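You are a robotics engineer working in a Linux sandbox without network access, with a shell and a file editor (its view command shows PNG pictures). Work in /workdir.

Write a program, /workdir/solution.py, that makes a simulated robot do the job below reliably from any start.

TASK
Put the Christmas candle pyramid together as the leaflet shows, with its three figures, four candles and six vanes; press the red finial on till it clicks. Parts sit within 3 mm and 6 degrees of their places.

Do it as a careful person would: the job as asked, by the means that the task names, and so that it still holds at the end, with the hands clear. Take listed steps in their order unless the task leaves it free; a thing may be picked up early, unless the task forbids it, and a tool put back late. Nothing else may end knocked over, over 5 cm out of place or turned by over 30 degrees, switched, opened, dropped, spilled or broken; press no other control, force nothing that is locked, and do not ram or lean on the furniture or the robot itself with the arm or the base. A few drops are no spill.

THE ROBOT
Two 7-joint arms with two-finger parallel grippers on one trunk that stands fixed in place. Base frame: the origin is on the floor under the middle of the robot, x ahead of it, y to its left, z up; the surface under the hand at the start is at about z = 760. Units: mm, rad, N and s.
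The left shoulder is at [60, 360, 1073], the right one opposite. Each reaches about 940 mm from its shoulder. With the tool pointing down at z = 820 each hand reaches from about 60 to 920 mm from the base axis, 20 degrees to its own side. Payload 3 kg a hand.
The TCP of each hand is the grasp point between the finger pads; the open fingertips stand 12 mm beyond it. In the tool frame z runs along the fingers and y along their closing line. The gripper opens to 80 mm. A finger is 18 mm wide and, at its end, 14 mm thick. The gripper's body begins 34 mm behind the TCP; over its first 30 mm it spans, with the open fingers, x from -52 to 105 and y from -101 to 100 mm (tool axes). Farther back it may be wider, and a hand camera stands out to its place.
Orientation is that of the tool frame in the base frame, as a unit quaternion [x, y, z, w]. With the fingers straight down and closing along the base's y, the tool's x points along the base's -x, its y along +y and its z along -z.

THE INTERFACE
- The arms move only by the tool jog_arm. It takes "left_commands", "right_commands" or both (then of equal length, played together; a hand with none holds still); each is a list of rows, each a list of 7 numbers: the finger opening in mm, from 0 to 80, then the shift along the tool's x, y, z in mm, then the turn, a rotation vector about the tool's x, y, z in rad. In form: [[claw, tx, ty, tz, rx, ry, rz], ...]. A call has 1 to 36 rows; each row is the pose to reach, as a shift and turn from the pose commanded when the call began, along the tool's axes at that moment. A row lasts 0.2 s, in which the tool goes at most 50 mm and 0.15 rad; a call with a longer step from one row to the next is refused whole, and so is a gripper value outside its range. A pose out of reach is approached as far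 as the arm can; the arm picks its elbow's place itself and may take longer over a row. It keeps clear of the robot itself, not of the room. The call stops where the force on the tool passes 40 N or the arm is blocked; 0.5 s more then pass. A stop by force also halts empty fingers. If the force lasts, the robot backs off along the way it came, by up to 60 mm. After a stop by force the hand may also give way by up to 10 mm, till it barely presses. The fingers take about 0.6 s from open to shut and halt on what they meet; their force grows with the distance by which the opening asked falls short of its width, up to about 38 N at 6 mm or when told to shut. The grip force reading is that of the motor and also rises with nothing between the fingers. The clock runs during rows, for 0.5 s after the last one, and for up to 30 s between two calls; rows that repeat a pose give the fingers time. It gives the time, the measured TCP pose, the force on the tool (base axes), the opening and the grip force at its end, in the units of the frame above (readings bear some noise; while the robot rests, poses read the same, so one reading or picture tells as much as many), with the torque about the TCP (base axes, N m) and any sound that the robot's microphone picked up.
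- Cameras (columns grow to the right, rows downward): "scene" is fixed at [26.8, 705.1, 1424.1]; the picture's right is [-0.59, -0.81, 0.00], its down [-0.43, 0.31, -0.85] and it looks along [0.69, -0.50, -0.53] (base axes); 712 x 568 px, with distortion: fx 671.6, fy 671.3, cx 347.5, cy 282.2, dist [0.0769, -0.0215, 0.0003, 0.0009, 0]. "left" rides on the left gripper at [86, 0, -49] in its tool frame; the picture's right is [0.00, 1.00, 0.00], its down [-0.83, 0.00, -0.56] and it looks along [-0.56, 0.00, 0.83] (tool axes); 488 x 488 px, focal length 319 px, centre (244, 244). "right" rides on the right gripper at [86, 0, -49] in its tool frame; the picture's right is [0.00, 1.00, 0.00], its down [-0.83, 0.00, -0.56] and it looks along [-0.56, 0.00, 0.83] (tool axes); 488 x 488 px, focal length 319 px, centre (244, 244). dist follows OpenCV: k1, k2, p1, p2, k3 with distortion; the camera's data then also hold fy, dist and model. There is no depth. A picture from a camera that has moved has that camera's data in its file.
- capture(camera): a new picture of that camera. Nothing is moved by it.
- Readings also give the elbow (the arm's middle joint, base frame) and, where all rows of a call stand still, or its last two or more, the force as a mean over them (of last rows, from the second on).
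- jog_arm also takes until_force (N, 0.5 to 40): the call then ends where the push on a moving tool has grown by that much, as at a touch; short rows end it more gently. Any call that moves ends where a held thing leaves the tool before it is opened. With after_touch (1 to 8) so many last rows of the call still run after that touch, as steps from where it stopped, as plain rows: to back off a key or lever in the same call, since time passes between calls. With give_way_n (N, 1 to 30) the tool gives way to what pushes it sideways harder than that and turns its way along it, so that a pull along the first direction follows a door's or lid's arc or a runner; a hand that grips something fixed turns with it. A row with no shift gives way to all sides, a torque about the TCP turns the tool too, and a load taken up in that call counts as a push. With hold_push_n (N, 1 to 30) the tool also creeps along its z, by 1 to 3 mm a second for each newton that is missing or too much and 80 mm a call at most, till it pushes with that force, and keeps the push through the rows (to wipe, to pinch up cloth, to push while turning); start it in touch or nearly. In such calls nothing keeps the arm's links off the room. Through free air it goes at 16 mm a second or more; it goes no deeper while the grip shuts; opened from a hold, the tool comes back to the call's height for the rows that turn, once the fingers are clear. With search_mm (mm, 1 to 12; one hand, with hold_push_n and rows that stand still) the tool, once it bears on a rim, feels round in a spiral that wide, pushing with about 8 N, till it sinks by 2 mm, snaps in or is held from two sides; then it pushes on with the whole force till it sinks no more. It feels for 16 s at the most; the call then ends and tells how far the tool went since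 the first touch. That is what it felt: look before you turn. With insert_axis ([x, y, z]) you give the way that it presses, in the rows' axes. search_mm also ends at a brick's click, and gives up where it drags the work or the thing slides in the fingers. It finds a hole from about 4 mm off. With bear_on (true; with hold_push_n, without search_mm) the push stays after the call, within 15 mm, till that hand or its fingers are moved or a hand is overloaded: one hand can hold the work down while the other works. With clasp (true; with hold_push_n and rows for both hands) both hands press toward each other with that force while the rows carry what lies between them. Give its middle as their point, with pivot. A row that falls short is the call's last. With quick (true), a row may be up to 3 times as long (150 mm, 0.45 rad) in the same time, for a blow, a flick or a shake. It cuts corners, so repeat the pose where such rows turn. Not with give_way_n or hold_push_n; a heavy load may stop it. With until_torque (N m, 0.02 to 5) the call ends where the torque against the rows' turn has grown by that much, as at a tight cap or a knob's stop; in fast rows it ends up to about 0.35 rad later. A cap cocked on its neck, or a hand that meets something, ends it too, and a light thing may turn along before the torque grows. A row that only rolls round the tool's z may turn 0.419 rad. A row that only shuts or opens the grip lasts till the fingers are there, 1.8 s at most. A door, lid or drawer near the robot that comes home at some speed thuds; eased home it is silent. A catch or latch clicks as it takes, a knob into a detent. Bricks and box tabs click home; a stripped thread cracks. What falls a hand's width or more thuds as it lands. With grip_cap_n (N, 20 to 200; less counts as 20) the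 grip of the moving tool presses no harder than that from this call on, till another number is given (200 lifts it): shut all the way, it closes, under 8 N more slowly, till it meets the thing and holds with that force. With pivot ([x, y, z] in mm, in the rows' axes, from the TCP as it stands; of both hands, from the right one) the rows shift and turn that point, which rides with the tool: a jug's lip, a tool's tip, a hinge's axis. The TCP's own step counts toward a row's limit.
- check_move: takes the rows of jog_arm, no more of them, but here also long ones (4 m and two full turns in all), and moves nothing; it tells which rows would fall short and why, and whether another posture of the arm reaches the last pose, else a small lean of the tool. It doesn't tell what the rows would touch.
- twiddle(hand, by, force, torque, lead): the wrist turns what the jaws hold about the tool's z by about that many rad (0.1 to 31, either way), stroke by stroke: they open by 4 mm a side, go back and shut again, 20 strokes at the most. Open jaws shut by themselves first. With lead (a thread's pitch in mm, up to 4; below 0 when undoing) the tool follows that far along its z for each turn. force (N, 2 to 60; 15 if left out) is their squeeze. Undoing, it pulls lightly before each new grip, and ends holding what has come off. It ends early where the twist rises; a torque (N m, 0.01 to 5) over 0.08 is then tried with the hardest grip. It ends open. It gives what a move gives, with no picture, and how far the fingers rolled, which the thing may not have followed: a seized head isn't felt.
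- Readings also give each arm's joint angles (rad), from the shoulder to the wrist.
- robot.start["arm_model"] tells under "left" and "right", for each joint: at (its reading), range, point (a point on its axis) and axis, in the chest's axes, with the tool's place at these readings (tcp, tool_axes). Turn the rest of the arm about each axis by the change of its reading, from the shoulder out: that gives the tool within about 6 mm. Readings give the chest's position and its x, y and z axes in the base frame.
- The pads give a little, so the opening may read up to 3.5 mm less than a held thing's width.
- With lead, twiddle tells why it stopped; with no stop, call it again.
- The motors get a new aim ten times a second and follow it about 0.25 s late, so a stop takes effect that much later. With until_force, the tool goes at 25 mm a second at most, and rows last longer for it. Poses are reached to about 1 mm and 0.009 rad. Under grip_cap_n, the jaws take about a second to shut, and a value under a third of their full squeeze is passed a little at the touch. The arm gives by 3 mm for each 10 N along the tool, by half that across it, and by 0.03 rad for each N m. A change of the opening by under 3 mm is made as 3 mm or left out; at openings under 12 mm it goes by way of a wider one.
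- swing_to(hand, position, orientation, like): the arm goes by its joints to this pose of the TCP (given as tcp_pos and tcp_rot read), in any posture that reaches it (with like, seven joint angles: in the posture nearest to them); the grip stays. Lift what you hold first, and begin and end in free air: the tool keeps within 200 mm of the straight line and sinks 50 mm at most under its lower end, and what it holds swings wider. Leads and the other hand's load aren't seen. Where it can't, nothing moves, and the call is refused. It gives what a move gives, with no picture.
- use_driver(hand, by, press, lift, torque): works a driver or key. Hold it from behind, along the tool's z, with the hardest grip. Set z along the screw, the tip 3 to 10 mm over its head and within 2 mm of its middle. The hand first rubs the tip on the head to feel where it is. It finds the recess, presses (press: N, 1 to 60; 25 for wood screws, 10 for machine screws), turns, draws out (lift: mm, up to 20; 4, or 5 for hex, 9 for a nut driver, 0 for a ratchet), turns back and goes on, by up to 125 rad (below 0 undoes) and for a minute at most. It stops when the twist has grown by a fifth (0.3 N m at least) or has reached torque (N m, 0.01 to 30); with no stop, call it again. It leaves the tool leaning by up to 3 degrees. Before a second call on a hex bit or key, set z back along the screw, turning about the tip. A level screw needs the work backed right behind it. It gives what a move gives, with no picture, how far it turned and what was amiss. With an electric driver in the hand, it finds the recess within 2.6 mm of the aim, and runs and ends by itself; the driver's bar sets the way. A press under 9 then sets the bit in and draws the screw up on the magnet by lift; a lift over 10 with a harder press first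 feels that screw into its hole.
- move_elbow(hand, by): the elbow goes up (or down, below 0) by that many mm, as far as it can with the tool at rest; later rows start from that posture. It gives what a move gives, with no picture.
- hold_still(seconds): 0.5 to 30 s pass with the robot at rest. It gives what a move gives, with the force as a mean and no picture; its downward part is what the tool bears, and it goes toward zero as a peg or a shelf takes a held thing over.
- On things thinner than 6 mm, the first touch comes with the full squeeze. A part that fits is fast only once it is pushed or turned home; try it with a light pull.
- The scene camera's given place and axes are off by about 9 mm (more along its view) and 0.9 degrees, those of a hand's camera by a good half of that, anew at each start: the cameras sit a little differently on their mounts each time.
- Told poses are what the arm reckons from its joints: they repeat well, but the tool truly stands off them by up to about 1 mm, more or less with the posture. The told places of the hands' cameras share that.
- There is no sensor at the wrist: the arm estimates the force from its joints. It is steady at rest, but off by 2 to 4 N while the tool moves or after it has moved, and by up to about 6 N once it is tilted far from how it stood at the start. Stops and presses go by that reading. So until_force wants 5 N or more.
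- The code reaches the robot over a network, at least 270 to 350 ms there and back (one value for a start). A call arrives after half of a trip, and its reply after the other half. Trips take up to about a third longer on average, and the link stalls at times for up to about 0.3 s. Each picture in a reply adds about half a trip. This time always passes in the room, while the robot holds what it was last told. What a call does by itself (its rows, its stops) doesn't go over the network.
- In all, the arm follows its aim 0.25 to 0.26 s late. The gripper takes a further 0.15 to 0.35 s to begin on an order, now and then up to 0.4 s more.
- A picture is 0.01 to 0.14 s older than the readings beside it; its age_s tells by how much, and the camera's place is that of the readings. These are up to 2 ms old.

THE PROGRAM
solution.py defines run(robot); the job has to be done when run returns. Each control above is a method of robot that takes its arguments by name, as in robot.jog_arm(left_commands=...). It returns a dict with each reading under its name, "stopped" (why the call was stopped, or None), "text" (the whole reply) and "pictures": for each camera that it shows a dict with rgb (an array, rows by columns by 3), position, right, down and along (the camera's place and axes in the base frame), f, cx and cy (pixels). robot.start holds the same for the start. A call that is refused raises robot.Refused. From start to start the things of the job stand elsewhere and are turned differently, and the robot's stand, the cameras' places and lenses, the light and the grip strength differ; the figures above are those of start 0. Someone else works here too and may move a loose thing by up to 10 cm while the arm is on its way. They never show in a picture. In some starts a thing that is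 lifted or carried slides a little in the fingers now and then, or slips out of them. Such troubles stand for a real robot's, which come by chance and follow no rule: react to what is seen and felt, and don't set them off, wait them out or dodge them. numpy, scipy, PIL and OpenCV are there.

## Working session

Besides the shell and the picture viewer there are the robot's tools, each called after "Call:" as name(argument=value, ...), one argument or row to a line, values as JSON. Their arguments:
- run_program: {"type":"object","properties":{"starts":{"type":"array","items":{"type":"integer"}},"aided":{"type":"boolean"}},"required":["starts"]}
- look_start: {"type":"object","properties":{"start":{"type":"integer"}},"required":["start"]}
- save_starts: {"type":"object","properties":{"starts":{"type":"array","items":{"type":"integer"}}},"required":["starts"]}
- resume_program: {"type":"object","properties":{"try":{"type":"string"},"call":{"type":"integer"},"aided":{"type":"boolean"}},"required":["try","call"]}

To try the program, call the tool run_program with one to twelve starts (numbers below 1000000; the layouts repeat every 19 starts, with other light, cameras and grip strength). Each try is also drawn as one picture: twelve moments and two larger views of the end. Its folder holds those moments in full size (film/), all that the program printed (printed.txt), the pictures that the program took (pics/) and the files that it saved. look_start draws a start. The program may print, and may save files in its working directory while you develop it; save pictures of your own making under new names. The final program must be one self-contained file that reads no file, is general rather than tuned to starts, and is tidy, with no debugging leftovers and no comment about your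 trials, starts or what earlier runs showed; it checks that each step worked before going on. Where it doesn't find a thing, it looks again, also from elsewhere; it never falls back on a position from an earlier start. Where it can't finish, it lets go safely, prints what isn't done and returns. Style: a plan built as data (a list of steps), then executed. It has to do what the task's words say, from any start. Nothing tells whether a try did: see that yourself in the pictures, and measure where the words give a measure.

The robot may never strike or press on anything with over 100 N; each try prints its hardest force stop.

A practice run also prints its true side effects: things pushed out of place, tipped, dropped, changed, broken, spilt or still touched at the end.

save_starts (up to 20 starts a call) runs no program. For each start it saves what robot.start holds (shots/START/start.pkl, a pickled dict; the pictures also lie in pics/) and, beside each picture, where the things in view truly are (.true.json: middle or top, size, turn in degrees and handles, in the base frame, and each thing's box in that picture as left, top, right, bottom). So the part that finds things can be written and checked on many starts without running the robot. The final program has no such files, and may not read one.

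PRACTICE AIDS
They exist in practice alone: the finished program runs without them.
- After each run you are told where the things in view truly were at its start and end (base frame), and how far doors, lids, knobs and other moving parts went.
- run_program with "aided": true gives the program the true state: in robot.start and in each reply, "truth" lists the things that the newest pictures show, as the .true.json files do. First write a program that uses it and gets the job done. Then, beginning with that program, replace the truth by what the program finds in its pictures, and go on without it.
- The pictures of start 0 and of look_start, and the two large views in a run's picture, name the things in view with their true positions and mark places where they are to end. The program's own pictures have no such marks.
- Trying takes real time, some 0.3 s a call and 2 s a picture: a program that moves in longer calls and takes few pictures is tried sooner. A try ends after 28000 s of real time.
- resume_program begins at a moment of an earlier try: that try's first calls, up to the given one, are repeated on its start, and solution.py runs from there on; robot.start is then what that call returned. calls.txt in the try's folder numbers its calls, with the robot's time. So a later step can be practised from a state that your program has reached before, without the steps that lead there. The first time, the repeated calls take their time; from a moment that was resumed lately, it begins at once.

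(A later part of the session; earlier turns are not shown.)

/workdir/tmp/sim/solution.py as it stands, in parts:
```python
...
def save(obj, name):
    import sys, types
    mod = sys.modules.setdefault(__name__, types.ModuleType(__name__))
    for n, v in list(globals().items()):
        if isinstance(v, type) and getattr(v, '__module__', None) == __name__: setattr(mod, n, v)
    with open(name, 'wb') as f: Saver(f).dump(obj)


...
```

Call:
run_program(
  starts=[119,121,122,123,127,128,129,131,132,136],
  aided=false,
)

```text
start 119: the program ran to its end; ended at 1575 s after 878 calls; force stops 0; side effects: none; picture: runs/040_start119/film.png
truly, at the start (base frame, mm): pyramid base middle [770.0, 120.0, 776.0], turned -90.0 degrees; pyramid turntable middle [700.0, 350.0, 785.0], turned -90.0 degrees; pyramid spindle middle [848.0, 513.0, 874.0], turned -90.0 degrees; little bear middle [568.0, 331.0, 776.0], turned -140.0 degrees; little spruce middle [707.0, 526.0, 803.0], turned 47.0 degrees; turned pillar middle [848.0, 557.0, 849.0], turned -90.0 degrees; turned pillar middle [848.0, 469.0, 849.0], turned -90.0 degrees; cross beam middle [633.0, -350.0, 776.0], turned 69.0 degrees; pyramid candle middle [848.0, 425.0, 807.0], turned -90.0 degrees; pyramid candle middle [848.0, 381.0, 807.0], turned -90.0 degrees; pyramid candle middle [848.0, 337.0, 807.0], turned -90.0 degrees; pyramid candle middle [848.0, 293.0, 807.0], turned -90.0 degrees; rotor hub middle [691.0, -110.0, 783.0], turned 62.0 degrees; rotor vane middle [583.0, -132.0, 772.0], turned 79.0 degrees; rotor vane middle [835.0, -67.0, 780.0], turned 99.0 degrees; rotor vane middle [809.0, -159.0, 789.0], turned 0.0 degrees
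truly, at the end (base frame, mm): pyramid base middle [770.0, 120.0, 776.0], turned -90.0 degrees; pyramid turntable middle [770.0, 119.0, 797.0], turned -89.0 degrees; pyramid spindle middle [770.0, 120.0, 870.0], turned -146.0 degrees; little bear middle [730.0, 118.0, 802.0], turned -89.0 degrees; little spruce middle [791.0, 85.0, 819.0], turned -174.0 degrees; little spruce middle [789.0, 154.0, 819.0], turned -106.0 degrees; turned pillar middle [770.0, 198.0, 843.0], turned -151.0 degrees; turned pillar middle [770.0, 42.0, 843.0], turned -134.0 degrees; cross beam middle [770.0, 120.0, 914.0], turned 90.0 degrees; pyramid candle middle [836.0, 54.0, 817.0], turned -162.0 degrees; pyramid candle middle [704.0, 54.0, 817.0], turned -82.0 degrees; pyramid candle middle [704.0, 186.0, 817.0], turned -114.0 degrees; pyramid candle middle [836.0, 186.0, 817.0], turned -126.0 degrees; rotor hub middle [770.0, 120.0, 951.0], turned 90.0 degrees; rotor vane middle [771.0, 52.0, 957.0], turned -90.0 degrees; rotor vane middle [770.0, 187.0, 957.0], turned 90.0 degrees
put a spruce on the turntable: the spruce is not where it was
put a beam on the base: the beam is not where it was
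put a vane on the hub: the vane is not where it was
The pyramid is put together.

start 121: the program ran to its end; ended at 1512 s after 828 calls; force stops 0; side effects: none; picture: runs/040_start121/film.png
truly, at the start (base frame, mm): pyramid base middle [770.0, 120.0, 776.0], turned -90.0 degrees; pyramid turntable middle [700.0, 350.0, 785.0], turned -90.0 degrees; pyramid spindle middle [848.0, 513.0, 874.0], turned -90.0 degrees; little bear middle [566.0, 276.0, 776.0], turned -65.0 degrees; little spruce middle [806.0, 419.0, 803.0], turned 131.0 degrees; little spruce middle [744.0, 532.0, 803.0], turned 159.0 degrees; turned pillar middle [848.0, 557.0, 849.0], turned -90.0 degrees; turned pillar middle [848.0, 469.0, 849.0], turned -90.0 degrees; cross beam middle [645.0, -240.0, 776.0], turned -90.0 degrees; pyramid candle middle [848.0, 425.0, 807.0], turned -90.0 degrees; pyramid candle middle [848.0, 381.0, 807.0], turned -90.0 degrees; pyramid candle middle [848.0, 337.0, 807.0], turned -90.0 degrees; pyramid candle middle [848.0, 293.0, 807.0], turned -90.0 degrees; rotor hub middle [593.0, -72.0, 780.0], turned -59.0 degrees; rotor vane middle [809.0, -58.0, 789.0], turned 0.0 degrees; rotor vane middle [708.0, -151.0, 780.0], turned -116.0 degrees
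truly, at the end (base frame, mm): pyramid base middle [770.0, 120.0, 776.0], turned -90.0 degrees; pyramid turntable middle [770.0, 120.0, 797.0], turned -90.0 degrees; pyramid spindle middle [770.0, 120.0, 870.0], turned -123.0 degrees; little bear middle [730.0, 119.0, 802.0], turned -90.0 degrees; little spruce middle [791.0, 155.0, 819.0], turned 36.0 degrees; little spruce middle [790.0, 86.0, 819.0], turned -92.0 degrees; turned pillar middle [770.0, 198.0, 843.0], turned -146.0 degrees; turned pillar middle [770.0, 42.0, 843.0], turned -130.0 degrees; cross beam middle [770.0, 119.0, 914.0], turned 90.0 degrees; pyramid candle middle [836.0, 54.0, 817.0], turned -163.0 degrees; pyramid candle middle [704.0, 54.0, 817.0], turned -82.0 degrees; pyramid candle middle [704.0, 186.0, 817.0], turned -113.0 degrees; pyramid candle middle [836.0, 186.0, 817.0], turned -137.0 degrees; rotor hub middle [770.0, 120.0, 951.0], turned -29.0 degrees; rotor vane middle [829.0, 87.0, 957.0], turned -29.0 degrees; rotor vane middle [769.0, 187.0, 957.0], turned 91.0 degrees
put a finial on the spindle: the finial is not where it was
The pyramid is put together.

start 122: the program ran to its end; ended at 887 s after 265 calls; force stops 0; side effects: none; picture: runs/040_start122/film.png
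truly, at the start (base frame, mm): pyramid base middle [770.0, 120.0, 776.0], turned -90.0 degrees; pyramid turntable middle [700.0, 350.0, 785.0], turned -90.0 degrees; pyramid spindle middle [848.0, 513.0, 874.0], turned -90.0 degrees; little bear middle [570.0, 264.0, 776.0], turned -7.0 degrees; little spruce middle [569.0, 452.0, 793.0], turned -83.0 degrees; little spruce middle [597.0, 332.0, 793.0], turned -104.0 degrees; turned pillar middle [848.0, 557.0, 849.0], turned -90.0 degrees; turned pillar middle [848.0, 469.0, 849.0], turned -90.0 degrees; cross beam middle [634.0, -297.0, 776.0], turned 115.0 degrees; pyramid candle middle [848.0, 425.0, 807.0], turned -90.0 degrees; pyramid candle middle [848.0, 381.0, 807.0], turned -90.0 degrees; pyramid candle middle [848.0, 337.0, 807.0], turned -90.0 degrees; pyramid candle middle [848.0, 293.0, 807.0], turned -90.0 degrees; rotor hub middle [671.0, -79.0, 783.0], turned -88.0 degrees; rotor vane middle [804.0, -57.0, 789.0], turned 2.0 degrees; rotor vane middle [806.0, -108.0, 789.0], turned 2.0 degrees
truly, at the end (base frame, mm): pyramid base middle [770.0, 120.0, 776.0], turned -90.0 degrees; pyramid turntable middle [770.0, 120.0, 797.0], turned 30.0 degrees; pyramid spindle middle [795.0, 625.0, 770.0], turned -162.0 degrees; little bear middle [570.0, 264.0, 776.0], turned -7.0 degrees; little spruce middle [569.0, 452.0, 793.0], turned -83.0 degrees; turned pillar middle [848.0, 557.0, 849.0], turned -90.0 degrees; turned pillar middle [848.0, 469.0, 849.0], turned -90.0 degrees; cross beam middle [634.0, -297.0, 776.0], turned 115.0 degrees; pyramid candle middle [848.0, 425.0, 807.0], turned -90.0 degrees; pyramid candle middle [848.0, 381.0, 807.0], turned -90.0 degrees; pyramid candle middle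 [848.0, 337.0, 807.0], turned -90.0 degrees; pyramid candle middle [848.0, 293.0, 807.0], turned -90.0 degrees; rotor hub middle [671.0, -79.0, 783.0], turned -88.0 degrees; rotor vane middle [804.0, -57.0, 789.0], turned 2.0 degrees; rotor vane middle [806.0, -108.0, 789.0], turned 2.0 degrees; rotor vane middle [808.0, -159.0, 789.0], turned 2.0 degrees
put a spindle on the base: the spindle is not where it was
put a spindle on the base: the spindle could not be picked up as it seemed to lie
put a spindle on the base: the spindle could not be picked up as it seemed to lie
put a spindle on the base: the spindle could not be picked up as it seemed to lie
put a spindle on the base: the spindle is not where it was
put a spindle on the base: the spindle could not be picked up as it seemed to lie
put a spindle on the base: the spindle could not be picked up as it seemed to lie
put a spindle on the base: the spindle could not be picked up as it seemed to lie
put a spindle on the base: the spindle could not be picked up as it seemed to lie
Giving up: it could not put a spindle on the base
Not done: put a spindle on the base; put a spruce on the turntable; put a spruce on the turntable; turn the turntable as drawn; put a bear on the turntable; put a pillar on the base; put a pillar on the base; put a beam on the base; put a candle on the base; put a candle on the base; put a candle on the base; put a candle on the base; put a hub on the spindle; put a vane on the hub; put a finial on the spindle; set the spindle upright; look the pyramid over; turn the hub as drawn

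start 123: the program ran to its end; ended at 1513 s after 883 calls; force stops 0; side effects: none; picture: runs/040_start123/film.png
truly, at the start (base frame, mm): pyramid base middle [770.0, -30.0, 776.0], turned -90.0 degrees; pyramid turntable middle [700.0, 200.0, 785.0], turned -90.0 degrees; pyramid spindle middle [848.0, 363.0, 874.0], turned -90.0 degrees; little bear middle [737.0, 389.0, 786.0], turned -125.0 degrees; little spruce middle [710.0, 313.0, 803.0], turned -47.0 degrees; little spruce middle [812.0, 275.0, 803.0], turned -103.0 degrees; turned pillar middle [848.0, 407.0, 849.0], turned -90.0 degrees; turned pillar middle [848.0, 319.0, 849.0], turned -90.0 degrees; cross beam middle [622.0, -452.0, 776.0], turned -93.0 degrees; pyramid candle middle [848.0, 275.0, 807.0], turned -90.0 degrees; pyramid candle middle [848.0, 231.0, 807.0], turned -90.0 degrees; pyramid candle middle [848.0, 187.0, 807.0], turned -90.0 degrees; pyramid candle middle [848.0, 143.0, 807.0], turned -90.0 degrees; rotor hub middle [598.0, -218.0, 780.0], turned -159.0 degrees; rotor vane middle [809.0, -208.0, 789.0], turned 0.0 degrees; rotor vane middle [809.0, -259.0, 789.0], turned 0.0 degrees
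truly, at the end (base frame, mm): pyramid base middle [770.0, -30.0, 776.0], turned -90.0 degrees; pyramid turntable middle [770.0, -31.0, 797.0], turned -89.0 degrees; pyramid spindle middle [770.0, -31.0, 870.0], turned -123.0 degrees; little bear middle [730.0, -33.0, 802.0], turned -93.0 degrees; little spruce middle [791.0, -65.0, 819.0], turned -163.0 degrees; little spruce middle [789.0, 4.0, 819.0], turned 99.0 degrees; turned pillar middle [770.0, 48.0, 843.0], turned -127.0 degrees; turned pillar middle [770.0, -108.0, 843.0], turned -128.0 degrees; cross beam middle [771.0, -31.0, 914.0], turned 90.0 degrees; pyramid candle middle [836.0, -96.0, 817.0], turned -149.0 degrees; pyramid candle middle [704.0, -96.0, 817.0], turned -78.0 degrees; pyramid candle middle [704.0, 36.0, 817.0], turned -110.0 degrees; pyramid candle middle [836.0, 36.0, 817.0], turned -128.0 degrees; rotor hub middle [770.0, -31.0, 951.0], turned 152.0 degrees; rotor vane middle [713.0, -66.0, 957.0], turned -148.0 degrees; rotor vane middle [829.0, -63.0, 957.0], turned -28.0 degrees
The pyramid is put together.

start 127: the program ran to its end; ended at 1463 s after 842 calls; force stops 0; side effects: none; picture: runs/040_start127/film.png
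truly, at the start (base frame, mm): pyramid base middle [770.0, 20.0, 776.0], turned -90.0 degrees; pyramid turntable middle [700.0, 250.0, 785.0], turned -90.0 degrees; pyramid spindle middle [848.0, 413.0, 874.0], turned -90.0 degrees; little bear middle [785.0, 395.0, 786.0], turned 81.0 degrees; little spruce middle [592.0, 272.0, 793.0], turned -82.0 degrees; little spruce middle [672.0, 420.0, 803.0], turned -165.0 degrees; turned pillar middle [848.0, 457.0, 849.0], turned -90.0 degrees; turned pillar middle [848.0, 369.0, 849.0], turned -90.0 degrees; cross beam middle [643.0, -440.0, 776.0], turned -138.0 degrees; pyramid candle middle [848.0, 325.0, 807.0], turned -90.0 degrees; pyramid candle middle [848.0, 281.0, 807.0], turned -90.0 degrees; pyramid candle middle [848.0, 237.0, 807.0], turned -90.0 degrees; pyramid candle middle [848.0, 193.0, 807.0], turned -90.0 degrees; rotor hub middle [594.0, -21.0, 773.0], turned -6.0 degrees; rotor vane middle [644.0, -201.0, 780.0], turned 31.0 degrees; rotor vane middle [783.0, -182.0, 780.0], turned -113.0 degrees
truly, at the end (base frame, mm): pyramid base middle [770.0, 20.0, 776.0], turned -90.0 degrees; pyramid turntable middle [770.0, 20.0, 797.0], turned -89.0 degrees; little bear middle [730.0, 19.0, 802.0], turned -90.0 degrees; little spruce middle [790.0, 55.0, 819.0], turned 34.0 degrees; little spruce middle [792.0, -14.0, 819.0], turned 99.0 degrees; turned pillar middle [770.0, 98.0, 843.0], turned -144.0 degrees; turned pillar middle [770.0, -58.0, 843.0], turned -135.0 degrees; cross beam middle [770.0, 20.0, 914.0], turned -90.0 degrees; pyramid candle middle [836.0, -46.0, 817.0], turned -151.0 degrees; pyramid candle middle [704.0, -46.0, 817.0], turned -79.0 degrees; pyramid candle middle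 [704.0, 86.0, 817.0], turned -113.0 degrees; rotor hub middle [771.0, 20.0, 951.0], turned 31.0 degrees; rotor vane middle [770.0, 87.0, 957.0], turned 90.0 degrees; rotor vane middle [712.0, 53.0, 957.0], turned 150.0 degrees; rotor vane middle [713.0, -15.0, 957.0], turned -149.0 degrees; rotor vane middle [829.0, -13.0, 957.0], turned -29.0 degrees
put a hub on the spindle: the hub sits 0.3 mm and 11 degrees off
put a finial on the spindle: the finial is not where it was
put a finial on the spindle: the fingers stopped 13 mm short and 35 mm wide at the finial
The pyramid is put together.

start 128: the program ran to its end; ended at 1766 s after 915 calls; force stops 0; side effects: none; picture: runs/040_start128/film.png
truly, at the start (base frame, mm): pyramid base middle [770.0, 120.0, 776.0], turned -90.0 degrees; pyramid turntable middle [700.0, 350.0, 785.0], turned -90.0 degrees; pyramid spindle middle [848.0, 513.0, 874.0], turned -90.0 degrees; little bear middle [690.0, 455.0, 786.0], turned 155.0 degrees; little spruce middle [566.0, 323.0, 793.0], turned 36.0 degrees; little spruce middle [802.0, 497.0, 803.0], turned -28.0 degrees; turned pillar middle [848.0, 557.0, 849.0], turned -90.0 degrees; turned pillar middle [848.0, 469.0, 849.0], turned -90.0 degrees; cross beam middle [603.0, -312.0, 776.0], turned 93.0 degrees; pyramid candle middle [848.0, 425.0, 807.0], turned -90.0 degrees; pyramid candle middle [848.0, 381.0, 807.0], turned -90.0 degrees; pyramid candle middle [848.0, 337.0, 807.0], turned -90.0 degrees; pyramid candle middle [848.0, 293.0, 807.0], turned -90.0 degrees; rotor hub middle [663.0, -63.0, 783.0], turned -8.0 degrees; rotor vane middle [793.0, -58.0, 789.0], turned 0.0 degrees; rotor vane middle [818.0, -160.0, 782.0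], turned 168.0 degrees
truly, at the end (base frame, mm): pyramid base middle [770.0, 120.0, 776.0], turned -90.0 degrees; pyramid turntable middle [771.0, 120.0, 797.0], turned -92.0 degrees; pyramid spindle middle [770.0, 120.0, 870.0], turned -125.0 degrees; little bear middle [731.0, 120.0, 802.0], turned -92.0 degrees; little spruce middle [790.0, 84.0, 819.0], turned 35.0 degrees; little spruce middle [792.0, 153.0, 819.0], turned -127.0 degrees; turned pillar middle [770.0, 198.0, 843.0], turned -153.0 degrees; turned pillar middle [770.0, 42.0, 843.0], turned -152.0 degrees; cross beam middle [770.0, 120.0, 914.0], turned 90.0 degrees; pyramid candle middle [836.0, 54.0, 817.0], turned -160.0 degrees; pyramid candle middle [704.0, 54.0, 817.0], turned -71.0 degrees; pyramid candle middle [704.0, 186.0, 817.0], turned -105.0 degrees; pyramid candle middle [836.0, 186.0, 817.0], turned -131.0 degrees; rotor hub middle [770.0, 120.0, 951.0], turned -29.0 degrees; rotor vane middle [829.0, 87.0, 957.0], turned -29.0 degrees; rotor vane middle [769.0, 187.0, 957.0], turned 91.0 degrees
put a bear on the turntable: the bear is not where it was
put a vane on the hub: the vane lies otherwise than planned for
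put a vane on the hub: the vane is not where it was
put a vane on the hub: the fingers stopped 8 mm short and 28 mm wide at the vane
put a vane on the hub: the fingers stopped 2 mm short and 17 mm wide at the vane
put a vane on the hub: the vane is not where it was
put a vane on the hub: the fingers stopped 1 mm short and 17 mm wide at the vane
put a vane on the hub: the vane is not where it was
put a finial on the spindle: the finial is not where it was
turn the turntable as drawn: there is no way to turn the turntable
turn the turntable as drawn: there is no way to turn the turntable
turn the turntable as drawn: there is no way to turn the turntable
Not done: turn the turntable as drawn

start 129: the program ran to its end; ended at 1569 s after 889 calls; force stops 0; side effects: none; picture: runs/040_start129/film.png
truly, at the start (base frame, mm): pyramid base middle [770.0, 120.0, 776.0], turned -90.0 degrees; pyramid turntable middle [700.0, 350.0, 785.0], turned -90.0 degrees; pyramid spindle middle [848.0, 513.0, 874.0], turned -90.0 degrees; little bear middle [800.0, 422.0, 786.0], turned 73.0 degrees; little spruce middle [738.0, 464.0, 803.0], turned 67.0 degrees; little spruce middle [573.0, 403.0, 793.0], turned 47.0 degrees; turned pillar middle [848.0, 557.0, 849.0], turned -90.0 degrees; turned pillar middle [848.0, 469.0, 849.0], turned -90.0 degrees; cross beam middle [612.0, -222.0, 775.0], turned -110.0 degrees; pyramid candle middle [848.0, 425.0, 807.0], turned -90.0 degrees; pyramid candle middle [848.0, 381.0, 807.0], turned -90.0 degrees; pyramid candle middle [848.0, 337.0, 807.0], turned -90.0 degrees; pyramid candle middle [848.0, 293.0, 807.0], turned -90.0 degrees; rotor hub middle [674.0, -68.0, 783.0], turned -89.0 degrees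; rotor vane middle [716.0, -178.0, 780.0], turned -118.0 degrees; rotor vane middle [809.0, -100.0, 789.0], turned 1.0 degrees
truly, at the end (base frame, mm): pyramid base middle [770.0, 120.0, 776.0], turned -90.0 degrees; pyramid turntable middle [771.0, 120.0, 797.0], turned -89.0 degrees; pyramid spindle middle [770.0, 120.0, 870.0], turned -141.0 degrees; little bear middle [730.0, 118.0, 802.0], turned -90.0 degrees; little spruce middle [791.0, 154.0, 819.0], turned -78.0 degrees; little spruce middle [791.0, 86.0, 819.0], turned 38.0 degrees; turned pillar middle [770.0, 198.0, 843.0], turned -136.0 degrees; turned pillar middle [770.0, 42.0, 843.0], turned -135.0 degrees; cross beam middle [770.0, 120.0, 914.0], turned -90.0 degrees; pyramid candle middle [836.0, 54.0, 817.0], turned -162.0 degrees; pyramid candle middle [704.0, 186.0, 817.0], turned -101.0 degrees; pyramid candle middle [836.0, 186.0, 817.0], turned -130.0 degrees; rotor hub middle [771.0, 119.0, 951.0], turned -91.0 degrees; rotor vane middle [828.0, 85.0, 957.0], turned -31.0 degrees; rotor vane middle [769.0, 52.0, 957.0], turned -91.0 degrees; rotor vane middle [712.0, 87.0, 957.0], turned -151.0 degrees
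put a hub on the spindle: the hub is not where it was
put a vane on the hub: the fingers stopped 23 mm short and 18 mm wide at the vane
The pyramid is put together.

start 131: the program ran to its end; ended at 1646 s after 902 calls; force stops 0; side effects: none; picture: runs/040_start131/film.png
truly, at the start (base frame, mm): pyramid base middle [770.0, 120.0, 776.0], turned -90.0 degrees; pyramid turntable middle [700.0, 350.0, 785.0], turned -90.0 degrees; pyramid spindle middle [848.0, 513.0, 874.0], turned -90.0 degrees; little bear middle [598.0, 306.0, 776.0], turned 141.0 degrees; little spruce middle [566.0, 432.0, 793.0], turned -132.0 degrees; little spruce middle [708.0, 494.0, 803.0], turned 169.0 degrees; turned pillar middle [848.0, 557.0, 849.0], turned -90.0 degrees; turned pillar middle [848.0, 469.0, 849.0], turned -90.0 degrees; cross beam middle [645.0, -240.0, 776.0], turned -90.0 degrees; pyramid candle middle [848.0, 425.0, 807.0], turned -90.0 degrees; pyramid candle middle [848.0, 381.0, 807.0], turned -90.0 degrees; pyramid candle middle [848.0, 337.0, 807.0], turned -90.0 degrees; pyramid candle middle [848.0, 293.0, 807.0], turned -90.0 degrees; rotor hub middle [592.0, -67.0, 779.0], turned -73.0 degrees; rotor vane middle [809.0, -58.0, 789.0], turned 0.0 degrees; rotor vane middle [809.0, -109.0, 789.0], turned 0.0 degrees
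truly, at the end (base frame, mm): pyramid base middle [770.0, 120.0, 776.0], turned -90.0 degrees; pyramid turntable middle [771.0, 120.0, 797.0], turned -92.0 degrees; pyramid spindle middle [770.0, 120.0, 870.0], turned -124.0 degrees; little bear middle [731.0, 120.0, 802.0], turned -93.0 degrees; little spruce middle [790.0, 85.0, 819.0], turned -143.0 degrees; little spruce middle [792.0, 154.0, 819.0], turned -22.0 degrees; turned pillar middle [770.0, 198.0, 843.0], turned -140.0 degrees; turned pillar middle [770.0, 42.0, 843.0], turned -144.0 degrees; cross beam middle [770.0, 120.0, 914.0], turned -90.0 degrees; pyramid candle middle [704.0, 54.0, 817.0], turned -79.0 degrees; pyramid candle middle [704.0, 186.0, 817.0], turned -113.0 degrees; pyramid candle middle [836.0, 186.0, 817.0], turned -134.0 degrees; rotor hub middle [770.0, 120.0, 951.0], turned -28.0 degrees; rotor vane middle [711.0, 152.0, 957.0], turned 152.0 degrees; rotor vane middle [829.0, 88.0, 957.0], turned -28.0 degrees; rotor vane middle [827.0, 156.0, 957.0], turned 32.0 degrees
put a vane on the hub: the vane is not where it was
put a finial on the spindle: the fingers stopped 1 mm short and 17 mm wide at the finial
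put a finial on the spindle: the finial is not where it was
put a finial on the spindle: the finial could not be picked up as it seemed to lie
put a finial on the spindle: the finial is not where it was
The pyramid is put together.

start 132: the program ran to its end; ended at 1394 s after 818 calls; force stops 0; side effects: none; picture: runs/040_start132/film.png
truly, at the start (base frame, mm): pyramid base middle [770.0, 20.0, 776.0], turned -90.0 degrees; pyramid turntable middle [709.0, 237.0, 785.0], turned -90.0 degrees; pyramid spindle middle [857.0, 401.0, 874.0], turned -90.0 degrees; little bear middle [783.0, 349.0, 786.0], turned -49.0 degrees; little spruce middle [792.0, 402.0, 803.0], turned 135.0 degrees; little spruce middle [557.0, 318.0, 771.0], turned -126.0 degrees; turned pillar middle [857.0, 445.0, 849.0], turned -90.0 degrees; turned pillar middle [857.0, 357.0, 849.0], turned -90.0 degrees; cross beam middle [658.0, -333.0, 776.0], turned -179.0 degrees; pyramid candle middle [857.0, 313.0, 807.0], turned -90.0 degrees; pyramid candle middle [857.0, 269.0, 807.0], turned -90.0 degrees; pyramid candle middle [857.0, 225.0, 807.0], turned -90.0 degrees; pyramid candle middle [858.0, 181.0, 807.0], turned -90.0 degrees; rotor hub middle [630.0, -173.0, 783.0], turned 114.0 degrees; rotor vane middle [809.0, -158.0, 789.0], turned 0.0 degrees; rotor vane middle [809.0, -209.0, 789.0], turned 0.0 degrees
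truly, at the end (base frame, mm): pyramid base middle [770.0, 20.0, 776.0], turned -90.0 degrees; pyramid turntable middle [770.0, 19.0, 797.0], turned -90.0 degrees; pyramid spindle middle [770.0, 20.0, 870.0], turned -125.0 degrees; little bear middle [730.0, 18.0, 802.0], turned -90.0 degrees; little spruce middle [790.0, -15.0, 819.0], turned -77.0 degrees; little spruce middle [791.0, 54.0, 819.0], turned -11.0 degrees; turned pillar middle [770.0, 98.0, 843.0], turned -119.0 degrees; turned pillar middle [770.0, -58.0, 843.0], turned -143.0 degrees; cross beam middle [770.0, 20.0, 914.0], turned 90.0 degrees; pyramid candle middle [836.0, -46.0, 817.0], turned -162.0 degrees; pyramid candle middle [704.0, -46.0, 817.0], turned -76.0 degrees; pyramid candle middle [704.0, 86.0, 817.0], turned -111.0 degrees; pyramid candle middle [836.0, 86.0, 817.0], turned -129.0 degrees; rotor hub middle [770.0, 19.0, 951.0], turned 91.0 degrees; rotor vane middle [769.0, 86.0, 958.0], turned 91.0 degrees; rotor vane middle [828.0, 53.0, 957.0], turned 31.0 degrees
The pyramid is put together.

start 136: the program ran to its end; ended at 1513 s after 850 calls; force stops 0; side effects: none; picture: runs/040_start136/film.png
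truly, at the start (base frame, mm): pyramid base middle [770.0, 20.0, 776.0], turned -90.0 degrees; pyramid turntable middle [700.0, 250.0, 785.0], turned -90.0 degrees; pyramid spindle middle [848.0, 413.0, 874.0], turned -90.0 degrees; little bear middle [593.0, 301.0, 776.0], turned -50.0 degrees; little spruce middle [738.0, 354.0, 803.0], turned -51.0 degrees; little spruce middle [805.0, 305.0, 803.0], turned -84.0 degrees; turned pillar middle [848.0, 457.0, 849.0], turned -90.0 degrees; turned pillar middle [848.0, 369.0, 849.0], turned -90.0 degrees; cross beam middle [647.0, -375.0, 776.0], turned 93.0 degrees; pyramid candle middle [848.0, 325.0, 807.0], turned -90.0 degrees; pyramid candle middle [848.0, 281.0, 807.0], turned -90.0 degrees; pyramid candle middle [848.0, 237.0, 807.0], turned -90.0 degrees; pyramid candle middle [848.0, 193.0, 807.0], turned -90.0 degrees; rotor hub middle [675.0, -175.0, 783.0], turned -90.0 degrees; rotor vane middle [587.0, -231.0, 772.0], turned -109.0 degrees; rotor vane middle [809.0, -209.0, 789.0], turned 0.0 degrees
truly, at the end (base frame, mm): pyramid base middle [770.0, 20.0, 776.0], turned -90.0 degrees; pyramid turntable middle [770.0, 20.0, 797.0], turned -91.0 degrees; pyramid spindle middle [770.0, 20.0, 870.0], turned -114.0 degrees; little bear middle [731.0, 22.0, 802.0], turned 88.0 degrees; little spruce middle [790.0, -15.0, 819.0], turned -173.0 degrees; little spruce middle [792.0, 54.0, 819.0], turned 117.0 degrees; turned pillar middle [770.0, 98.0, 843.0], turned -123.0 degrees; turned pillar middle [770.0, -58.0, 843.0], turned -139.0 degrees; cross beam middle [770.0, 20.0, 914.0], turned -90.0 degrees; pyramid candle middle [704.0, -46.0, 817.0], turned -82.0 degrees; pyramid candle middle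 [704.0, 86.0, 817.0], turned -105.0 degrees; pyramid candle middle [836.0, 86.0, 817.0], turned -129.0 degrees; rotor hub middle [770.0, 19.0, 951.0], turned -88.0 degrees; rotor vane middle [768.0, 87.0, 958.0], turned 92.0 degrees; rotor vane middle [713.0, -15.0, 957.0], turned -149.0 degrees; rotor vane middle [827.0, 54.0, 957.0], turned 32.0 degrees
put a spruce on the turntable: the spruce is not where it was
put a bear on the turntable: the bear is not where it was
put a bear on the turntable: the bear lies otherwise than planned for
put a bear on the turntable: the bear lies otherwise than planned for
The pyramid is put together.
```

```bash
cd /workdir; ls runs/040_start128 runs/040_start128/film; python - <<'E'
from PIL import Image
import glob
ims=[]
for s in (119,121,123,127,128,129,131,132,136):
    im=Image.open(f'runs/040_start{s}/film.png'); print(s, im.size)
E
grep -n "^BEAR = " -A22 solution.py | cut -c1-200; tail -5 runs/040_start122/calls.txt
```

```text
runs/040_start128:
calls.txt
film
film.png
pics
printed.txt
solution.py

runs/040_start128/film:
00_0s.png
01_45s.png
02_99s.png
03_180s.png
04_251s.png
05_390s.png
06_572s.png
07_886s.png
08_1040s.png
09_1217s.png
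10_1531s.png
11_1766s.png
119 (1280, 1000)
121 (1280, 1000)
123 (1280, 1000)
127 (1280, 1000)
128 (1280, 1000)
129 (1280, 1000)
131 (1280, 1000)
132 (1280, 1000)
136 (1280, 1000)
515:BEAR = Kind('bear', FOOT + BEAR_BODY.at(turn('x', 90)),
516-            [('brown', [(x, 0, z) for x, z in ((-3, 22), (-10, 26), (6, 26), (14, 24))]),
517-             ('brown table', [(x, 0, 29) for x in (0, -10, 9)]),
518-             ('pale', [(x, y, 6) for x in (0, -5, 5) for y in (-10, 10)]),
519-             ('pale', [(x, y, 6) for x in (0, -5, 5) for y in (-10, 10)])],
520-            [UPRIGHT, turn('x', 105), turn('x', -105)],
521-            grips=pinches(shift(-2, 0, 23), 12, STEEP, turns=(0, 180))
522-            + pinches(shift(0.9, 0, 24), 33.2, range(-60, 61, 10), 1.0, turns=(90, 270))
523-            + pinches(shift(0, 0, 3) @ turn('z', 90), 26, range(60, 301, 15), 0.5, turns=(0, 180)))
524-PILLAR = Kind('pillar', lathe(PILLAR_HALF + [(9, 76)] + [(radius, 152 - z) for radius, z in PILLAR_HALF[::-1]], 24),
525-              [('pale', axis_points(76, 18, 45, 105, 135, 148))], [UPRIGHT, LYING],
526-              ROUND + [spin @ shift(0, 0, 152) @ UPTURNED for spin in ROUND],
527-              pinches(shift(0, 0, 135.5), 20, SLIGHT) + pinches(shift(0, 0, 103), 15.5, STEEP),
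528-              heights=(0, 13), lays=[LYING])
529-BEAM = Kind('beam', prism(rectangle(188.5, 28, 12), 0, 12) + sum(
530-    (hole(circle(6.6), z, facing) + hole(circle(5.4), z, facing).copies(around(2, 78))
531-     for z, facing in ((12, 1), (0, -1))), Shape()),
532-    [('dark', [(x, 0, 12) for x in (0, -78, 78)]),
533-     ('brown', [(x, y, 12) for x in (-88, -55, -20, 20, 55, 88) for y in (-8, 8)])],
534-    spins=around(2, 0) + [spin @ shift(0, 0, 12) @ UPTURNED for spin in around(2, 0)], heights=(0, 5, 10),
535-    grips=sum((pinches(shift(x, 0, 11), 28, SLIGHT, (x / 40) ** 2) for x in range(-60, 61, 15)), []))
536-CANDLE = Kind('candle', lathe([(7, 0), (7, 68), (2, 75)], 24) + Shape([], box(-1, 1, -1, 1, 75, 83).solids),
537-              [('red', axis_points(40, 17, 28, 55, 70))], [UPRIGHT, LYING], ROUND,
261 859.6 s capture
262 862.2 s swing_to
263 864.4 s swing_to
264 864.9 s capture
265 886.9 s swing_to
```

View /workdir/runs/040_start122/film.png

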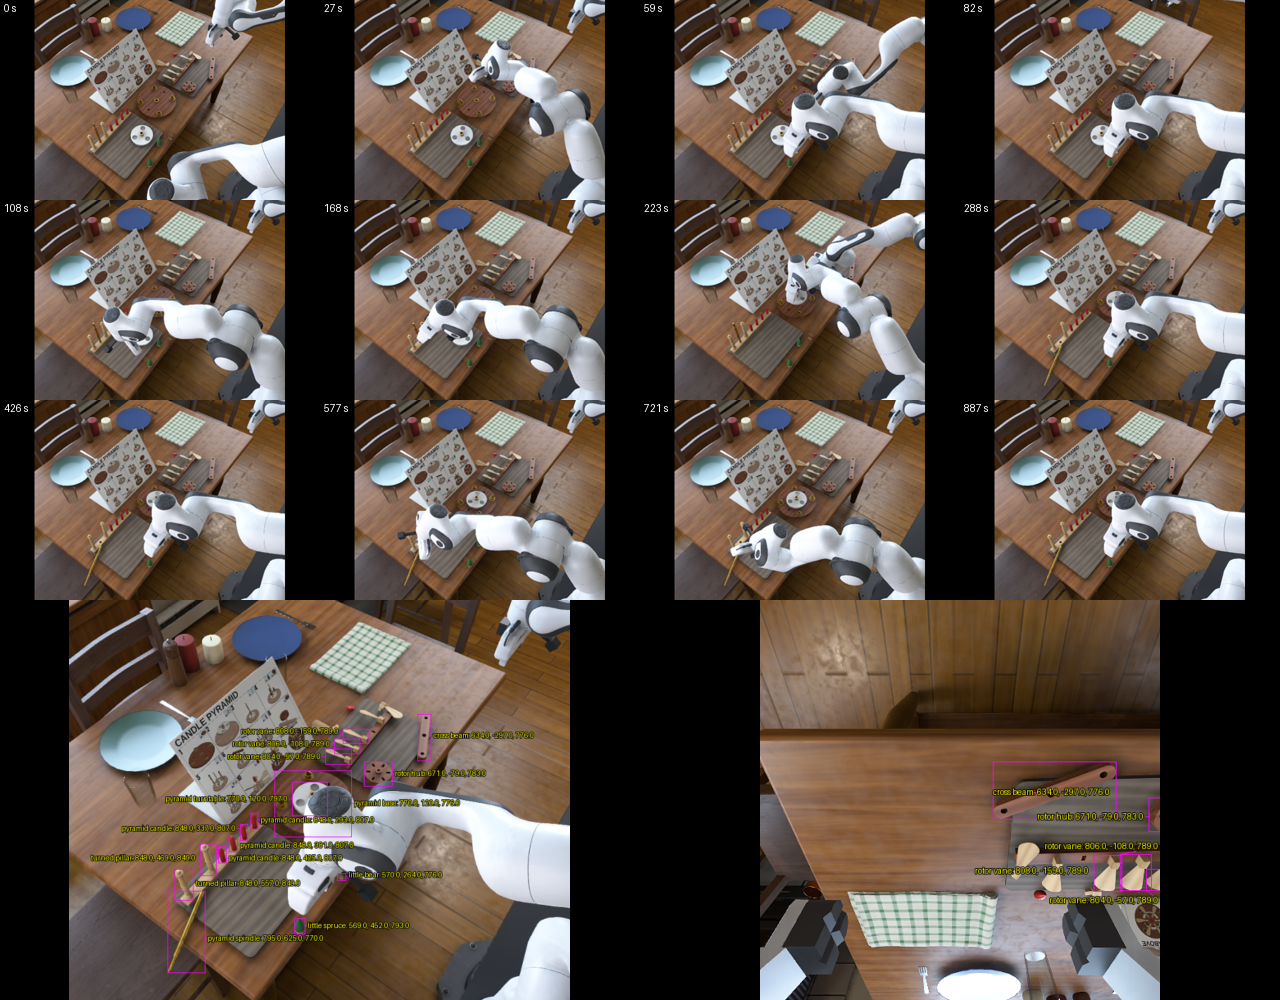

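View /workdir/runs/040_start136/film.png

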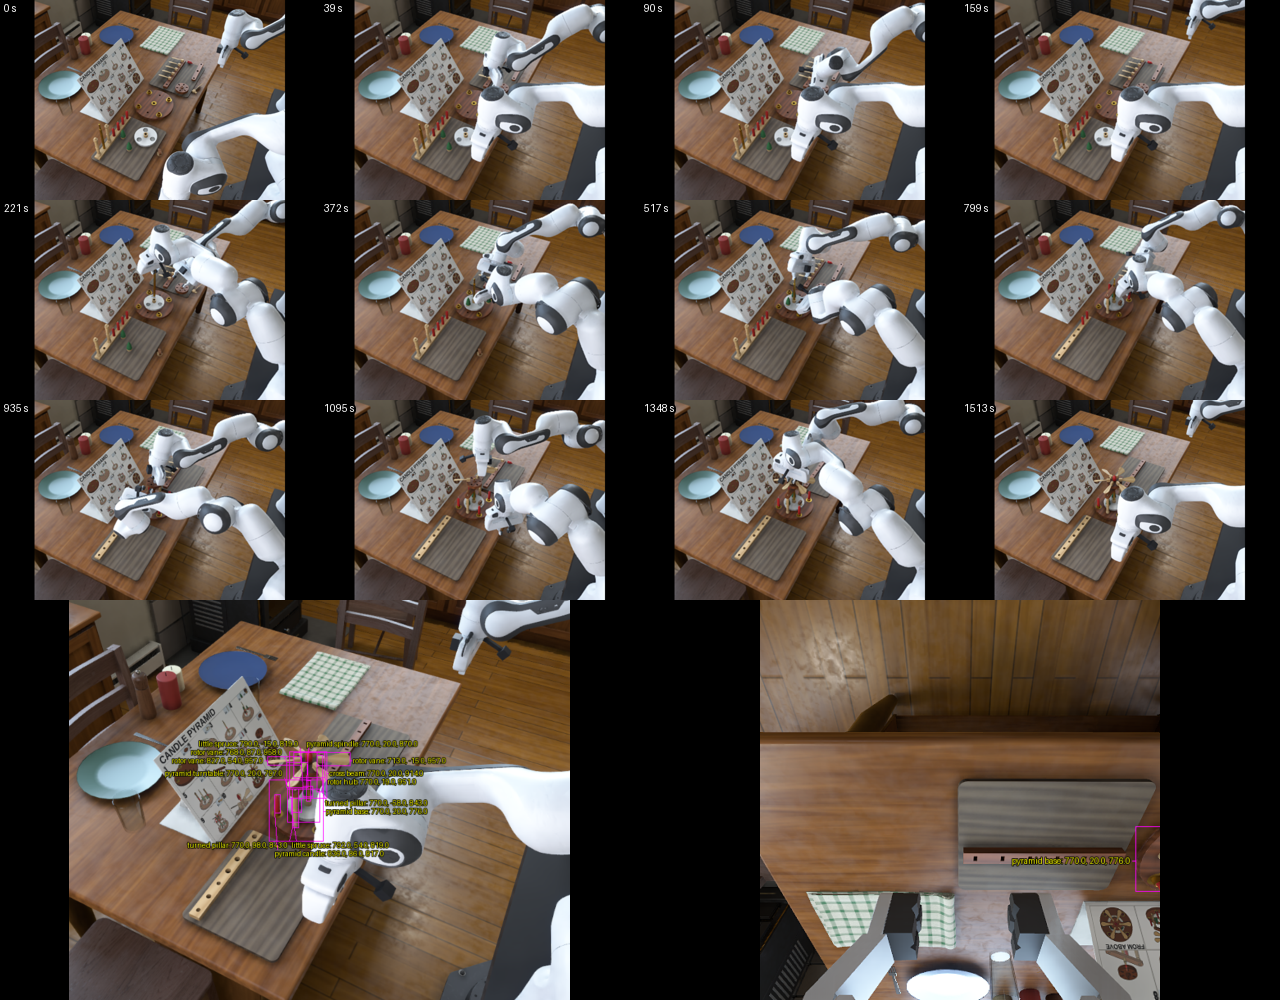

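```bash
cd /workdir; python - <<'E'
from PIL import Image, ImageDraw
import glob,os
rows=[]
S=(119,121,123,127,128,129,131,132,136)
W=Image.new('RGB',(6*300,6*300))
i=0
for s in S:
    fs=sorted([f for f in glob.glob(f'runs/040_start{s}/pics/*.png') if 'scene' not in f], key=lambda f:int(os.path.basename(f).split('_')[0]))
    print(s,[os.path.basename(f) for f in fs[-10:]])
    for f in fs[-6:-4]+fs[-2:]:
        im=Image.open(f).convert('RGB').resize((300,300)); ImageDraw.Draw(im).text((4,4),f'{s} {os.path.basename(f)}',fill='yellow')
        W.paste(im,((i%6)*300,(i//6)*300)); i+=1
W.save('tmp/ends.png')
E
awk '$2>215 && $2<300' runs/040_start122/calls.txt | awk '{printf "%s:%s:%s ", $1,$2,$4}'; echo; grep -n "^def track" -A48 solution.py | cut -c1-170; grep -n "^def settle" -A22 solution.py | cut -c1-170
```

```text
119 ['907_left.png', '911_left.png', '913_left.png', '916_right.png', '918_right.png', '922_left.png', '925_left.png', '930_left.png', '933_left.png', '936_left.png']
121 ['860_left.png', '864_left.png', '866_left.png', '869_right.png', '871_right.png', '875_left.png', '877_left.png', '882_left.png', '884_left.png', '887_left.png']
123 ['909_right.png', '914_left.png', '916_left.png', '920_right.png', '922_right.png', '926_right.png', '928_right.png', '933_right.png', '936_right.png', '939_right.png']
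127 ['871_left.png', '874_right.png', '877_right.png', '880_left.png', '882_left.png', '886_right.png', '888_right.png', '893_right.png', '896_left.png', '898_left.png']
128 ['946_left.png', '951_left.png', '953_left.png', '956_right.png', '958_right.png', '963_left.png', '965_left.png', '970_left.png', '972_left.png', '974_left.png']
129 ['920_left.png', '925_left.png', '927_left.png', '930_right.png', '932_right.png', '935_left.png', '937_left.png', '943_left.png', '946_left.png', '948_left.png']
131 ['937_left.png', '940_left.png', '943_left.png', '947_right.png', '949_right.png', '953_left.png', '955_left.png', '960_left.png', '962_left.png', '964_left.png']
132 ['845_left.png', '849_left.png', '851_left.png', '854_right.png', '857_right.png', '861_left.png', '863_left.png', '868_left.png', '871_left.png', '873_left.png']
136 ['879_left.png', '884_left.png', '886_left.png', '889_right.png', '892_right.png', '895_left.png', '897_left.png', '903_left.png', '905_left.png', '908_left.png']
87:216.1:swing_to 88:217.8:swing_to 89:219.4:swing_to 90:222.8:swing_to 91:223.1:capture 92:223.6:capture 93:226.9:jog_arm 94:227.3:capture 95:227.8:capture 96:230.0:jog_arm 97:230.4:capture 98:230.9:capture 99:234.1:jog_arm 100:234.3:capture 101:234.8:capture 102:237.3:jog_arm 103:238.9:swing_to 104:240.4:swing_to 105:240.9:capture 106:243.0:jog_arm 107:243.3:capture 108:245.5:jog_arm 109:247.1:jog_arm 110:249.9:jog_arm 111:252.7:swing_to 112:256.0:swing_to 113:258.4:swing_to 114:258.7:capture 115:263.5:swing_to 116:263.8:capture 117:267.2:swing_to 118:267.5:capture 119:288.4:swing_to 120:290.8:swing_to 121:291.2:capture 122:294.4:swing_to 123:297.1:swing_to 124:297.4:capture 
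1927:def track(pictures, things, arms=(), nudges=()):
1928-    """Refits the first of the things, which may have moved a little, e.g. by one of the nudges; else it is lost."""
1929-    guesses, same = [thing.play for thing in things] + [arm.chain[0] for arm in arms], np.eye(4)
1930-    before, start, results = [guess.pose for guess in guesses], things[0].pose, []
1931-    for loosely, reach, nudge in [(1, 3, same), (1, 6, same), (3, 10, same)] + [(2, 10, nudge) for nudge in nudges]:
1932-        for guess, pose in zip(guesses, [before[0] @ nudge] + before[1:]):
1933-            guess.pose = pose
1934-        share = refit(pictures, things, arms, loosely, reach)
1935-        share -= min(0.05, 0.03 * (nudge is not same) + apart(things[0].kind, start, things[0].pose) / 200)
1936-        results.append((share, [guess.pose for guess in guesses]))
1937-        if len(results) > 1 and max(result[0] for result in results) > 0.7:
1938-            break
1939-    share, poses = max(results, key=lambda result: result[0])
1940-    for guess, pose in zip(guesses, poses if share > things[0].plainness else before):
1941-        guess.pose = pose
1942-    if share <= things[0].plainness:
1943-        raise Lost(things[0])
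1944-
1945-
1946-SLIDES = [shift(x, 0, z) @ turn('y', angle) for x, z, angle in (
1947-    (6, 0, 0), (-6, 0, 0), (0, 0, 12), (0, 0, -12), (0, 6, 0), (0, -6, 0), (0, 12, 0), (0, 0, 25), (0, 0, -25))]
1948-TWISTS = [turn('z', angle) for angle in (8, -8, 16, -16, 25, -25)]
1949-LEANS = [turn('z', yaw) @ turn('y', 2) @ turn('z', -yaw) for yaw in range(0, 360, 45)]
1950-SHOVES = [shift(x) for x in (8, -8, 16, -16)]
1951-
1952-
1953-@contextlib.contextmanager
1954-def trying(*holds):
1955-    """If something goes wrong with these holds, others are preferred from then on."""
1956-    try:
1957-        yield
1958-    except Trouble:
1959-        holds[0].thing.misses += holds
1960-        raise
1961-
1962-
1963-def make_room(bench, hold):
1964-    """Parks the other arm if it is in the way of a hold."""
1965-    other = bench.other(hold.arm)
1966-    if not Space(hold.bodies()).lets_pass(other.side, other.joints, other.width, bench.load(other)):
1967-        bench.park(other)
1968-
1969-
1970-def check_racks(bench, pictures):
1971-    """Corrects the place of a rack that has shifted, if the pictures show it."""
1972-    for rack in bench.all_of(VANE_RACK) + bench.all_of(PIN_RACK):
1973-        if agreement(pictures, [rack]) < 0.25:
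1974-            with contextlib.suppress(Lost):
1975-                track(pictures, [rack], nudges=SHOVES)
746:def settle(kind, pose, pictures, level=True):
747-    """Fits a thing first as resting about as it is given, then as free to lean; gives its pose and the share that matches."""
748-    middle = shift(*apply(pose, kind.shape.middle))
749-    chain = [Guess(middle, (8, 8, 2, 3, 3, 12) if level else (6, 12)), Guess(inv(middle) @ pose)]
750-    share = match(kind.shape, chain, pictures, (7, 6, 5, 4))
751-    if share > 0.08:
752-        chain[0].trust((4, 8) if kind.grips else (4, 4, 1, 0.3, 0.3, 3))
753-        share = match(kind.shape, chain, pictures, (4, 3, 2, 1.5))
754-    return grounded(kind, chained(chain)), share
755-
756-
757-def overlap(a, b):
758-    return np.linalg.norm(a.middle - b.middle) < min(30, a.shape.radius)
759-
760-
761-def oddity(thing, known):
762-    """How much speaks against a thing: that it is sunk into known ones, floats, or is only a picture on the leaflet."""
763-    points = apply(thing.pose, thing.shape.skin(max(3, thing.shape.radius / 10)))
764-    gaps = np.array([other.shape.gap(apply(inv(other.pose), points), 6) for other in known] + [points[:, 2] - TABLE + 0.5])
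765-    printed = thing.kind.grips and any(other.kind is LEAFLET and gap.min() < 1 for other, gap in zip(known, gaps))
766-    foot = points[points[:, 2].argmin()] + 5 * UP
767-    buried = any(other.kind is MAT and other.shape.gap(apply(inv(other.pose), [foot]))[0] < -3 for other in known)
768-    return 1.5 * max(0.0, (gaps < -1.5).any(0).mean() - 0.2) + 0.35 * bool(printed or gaps.min() > 5) + 0.1 * buried
```

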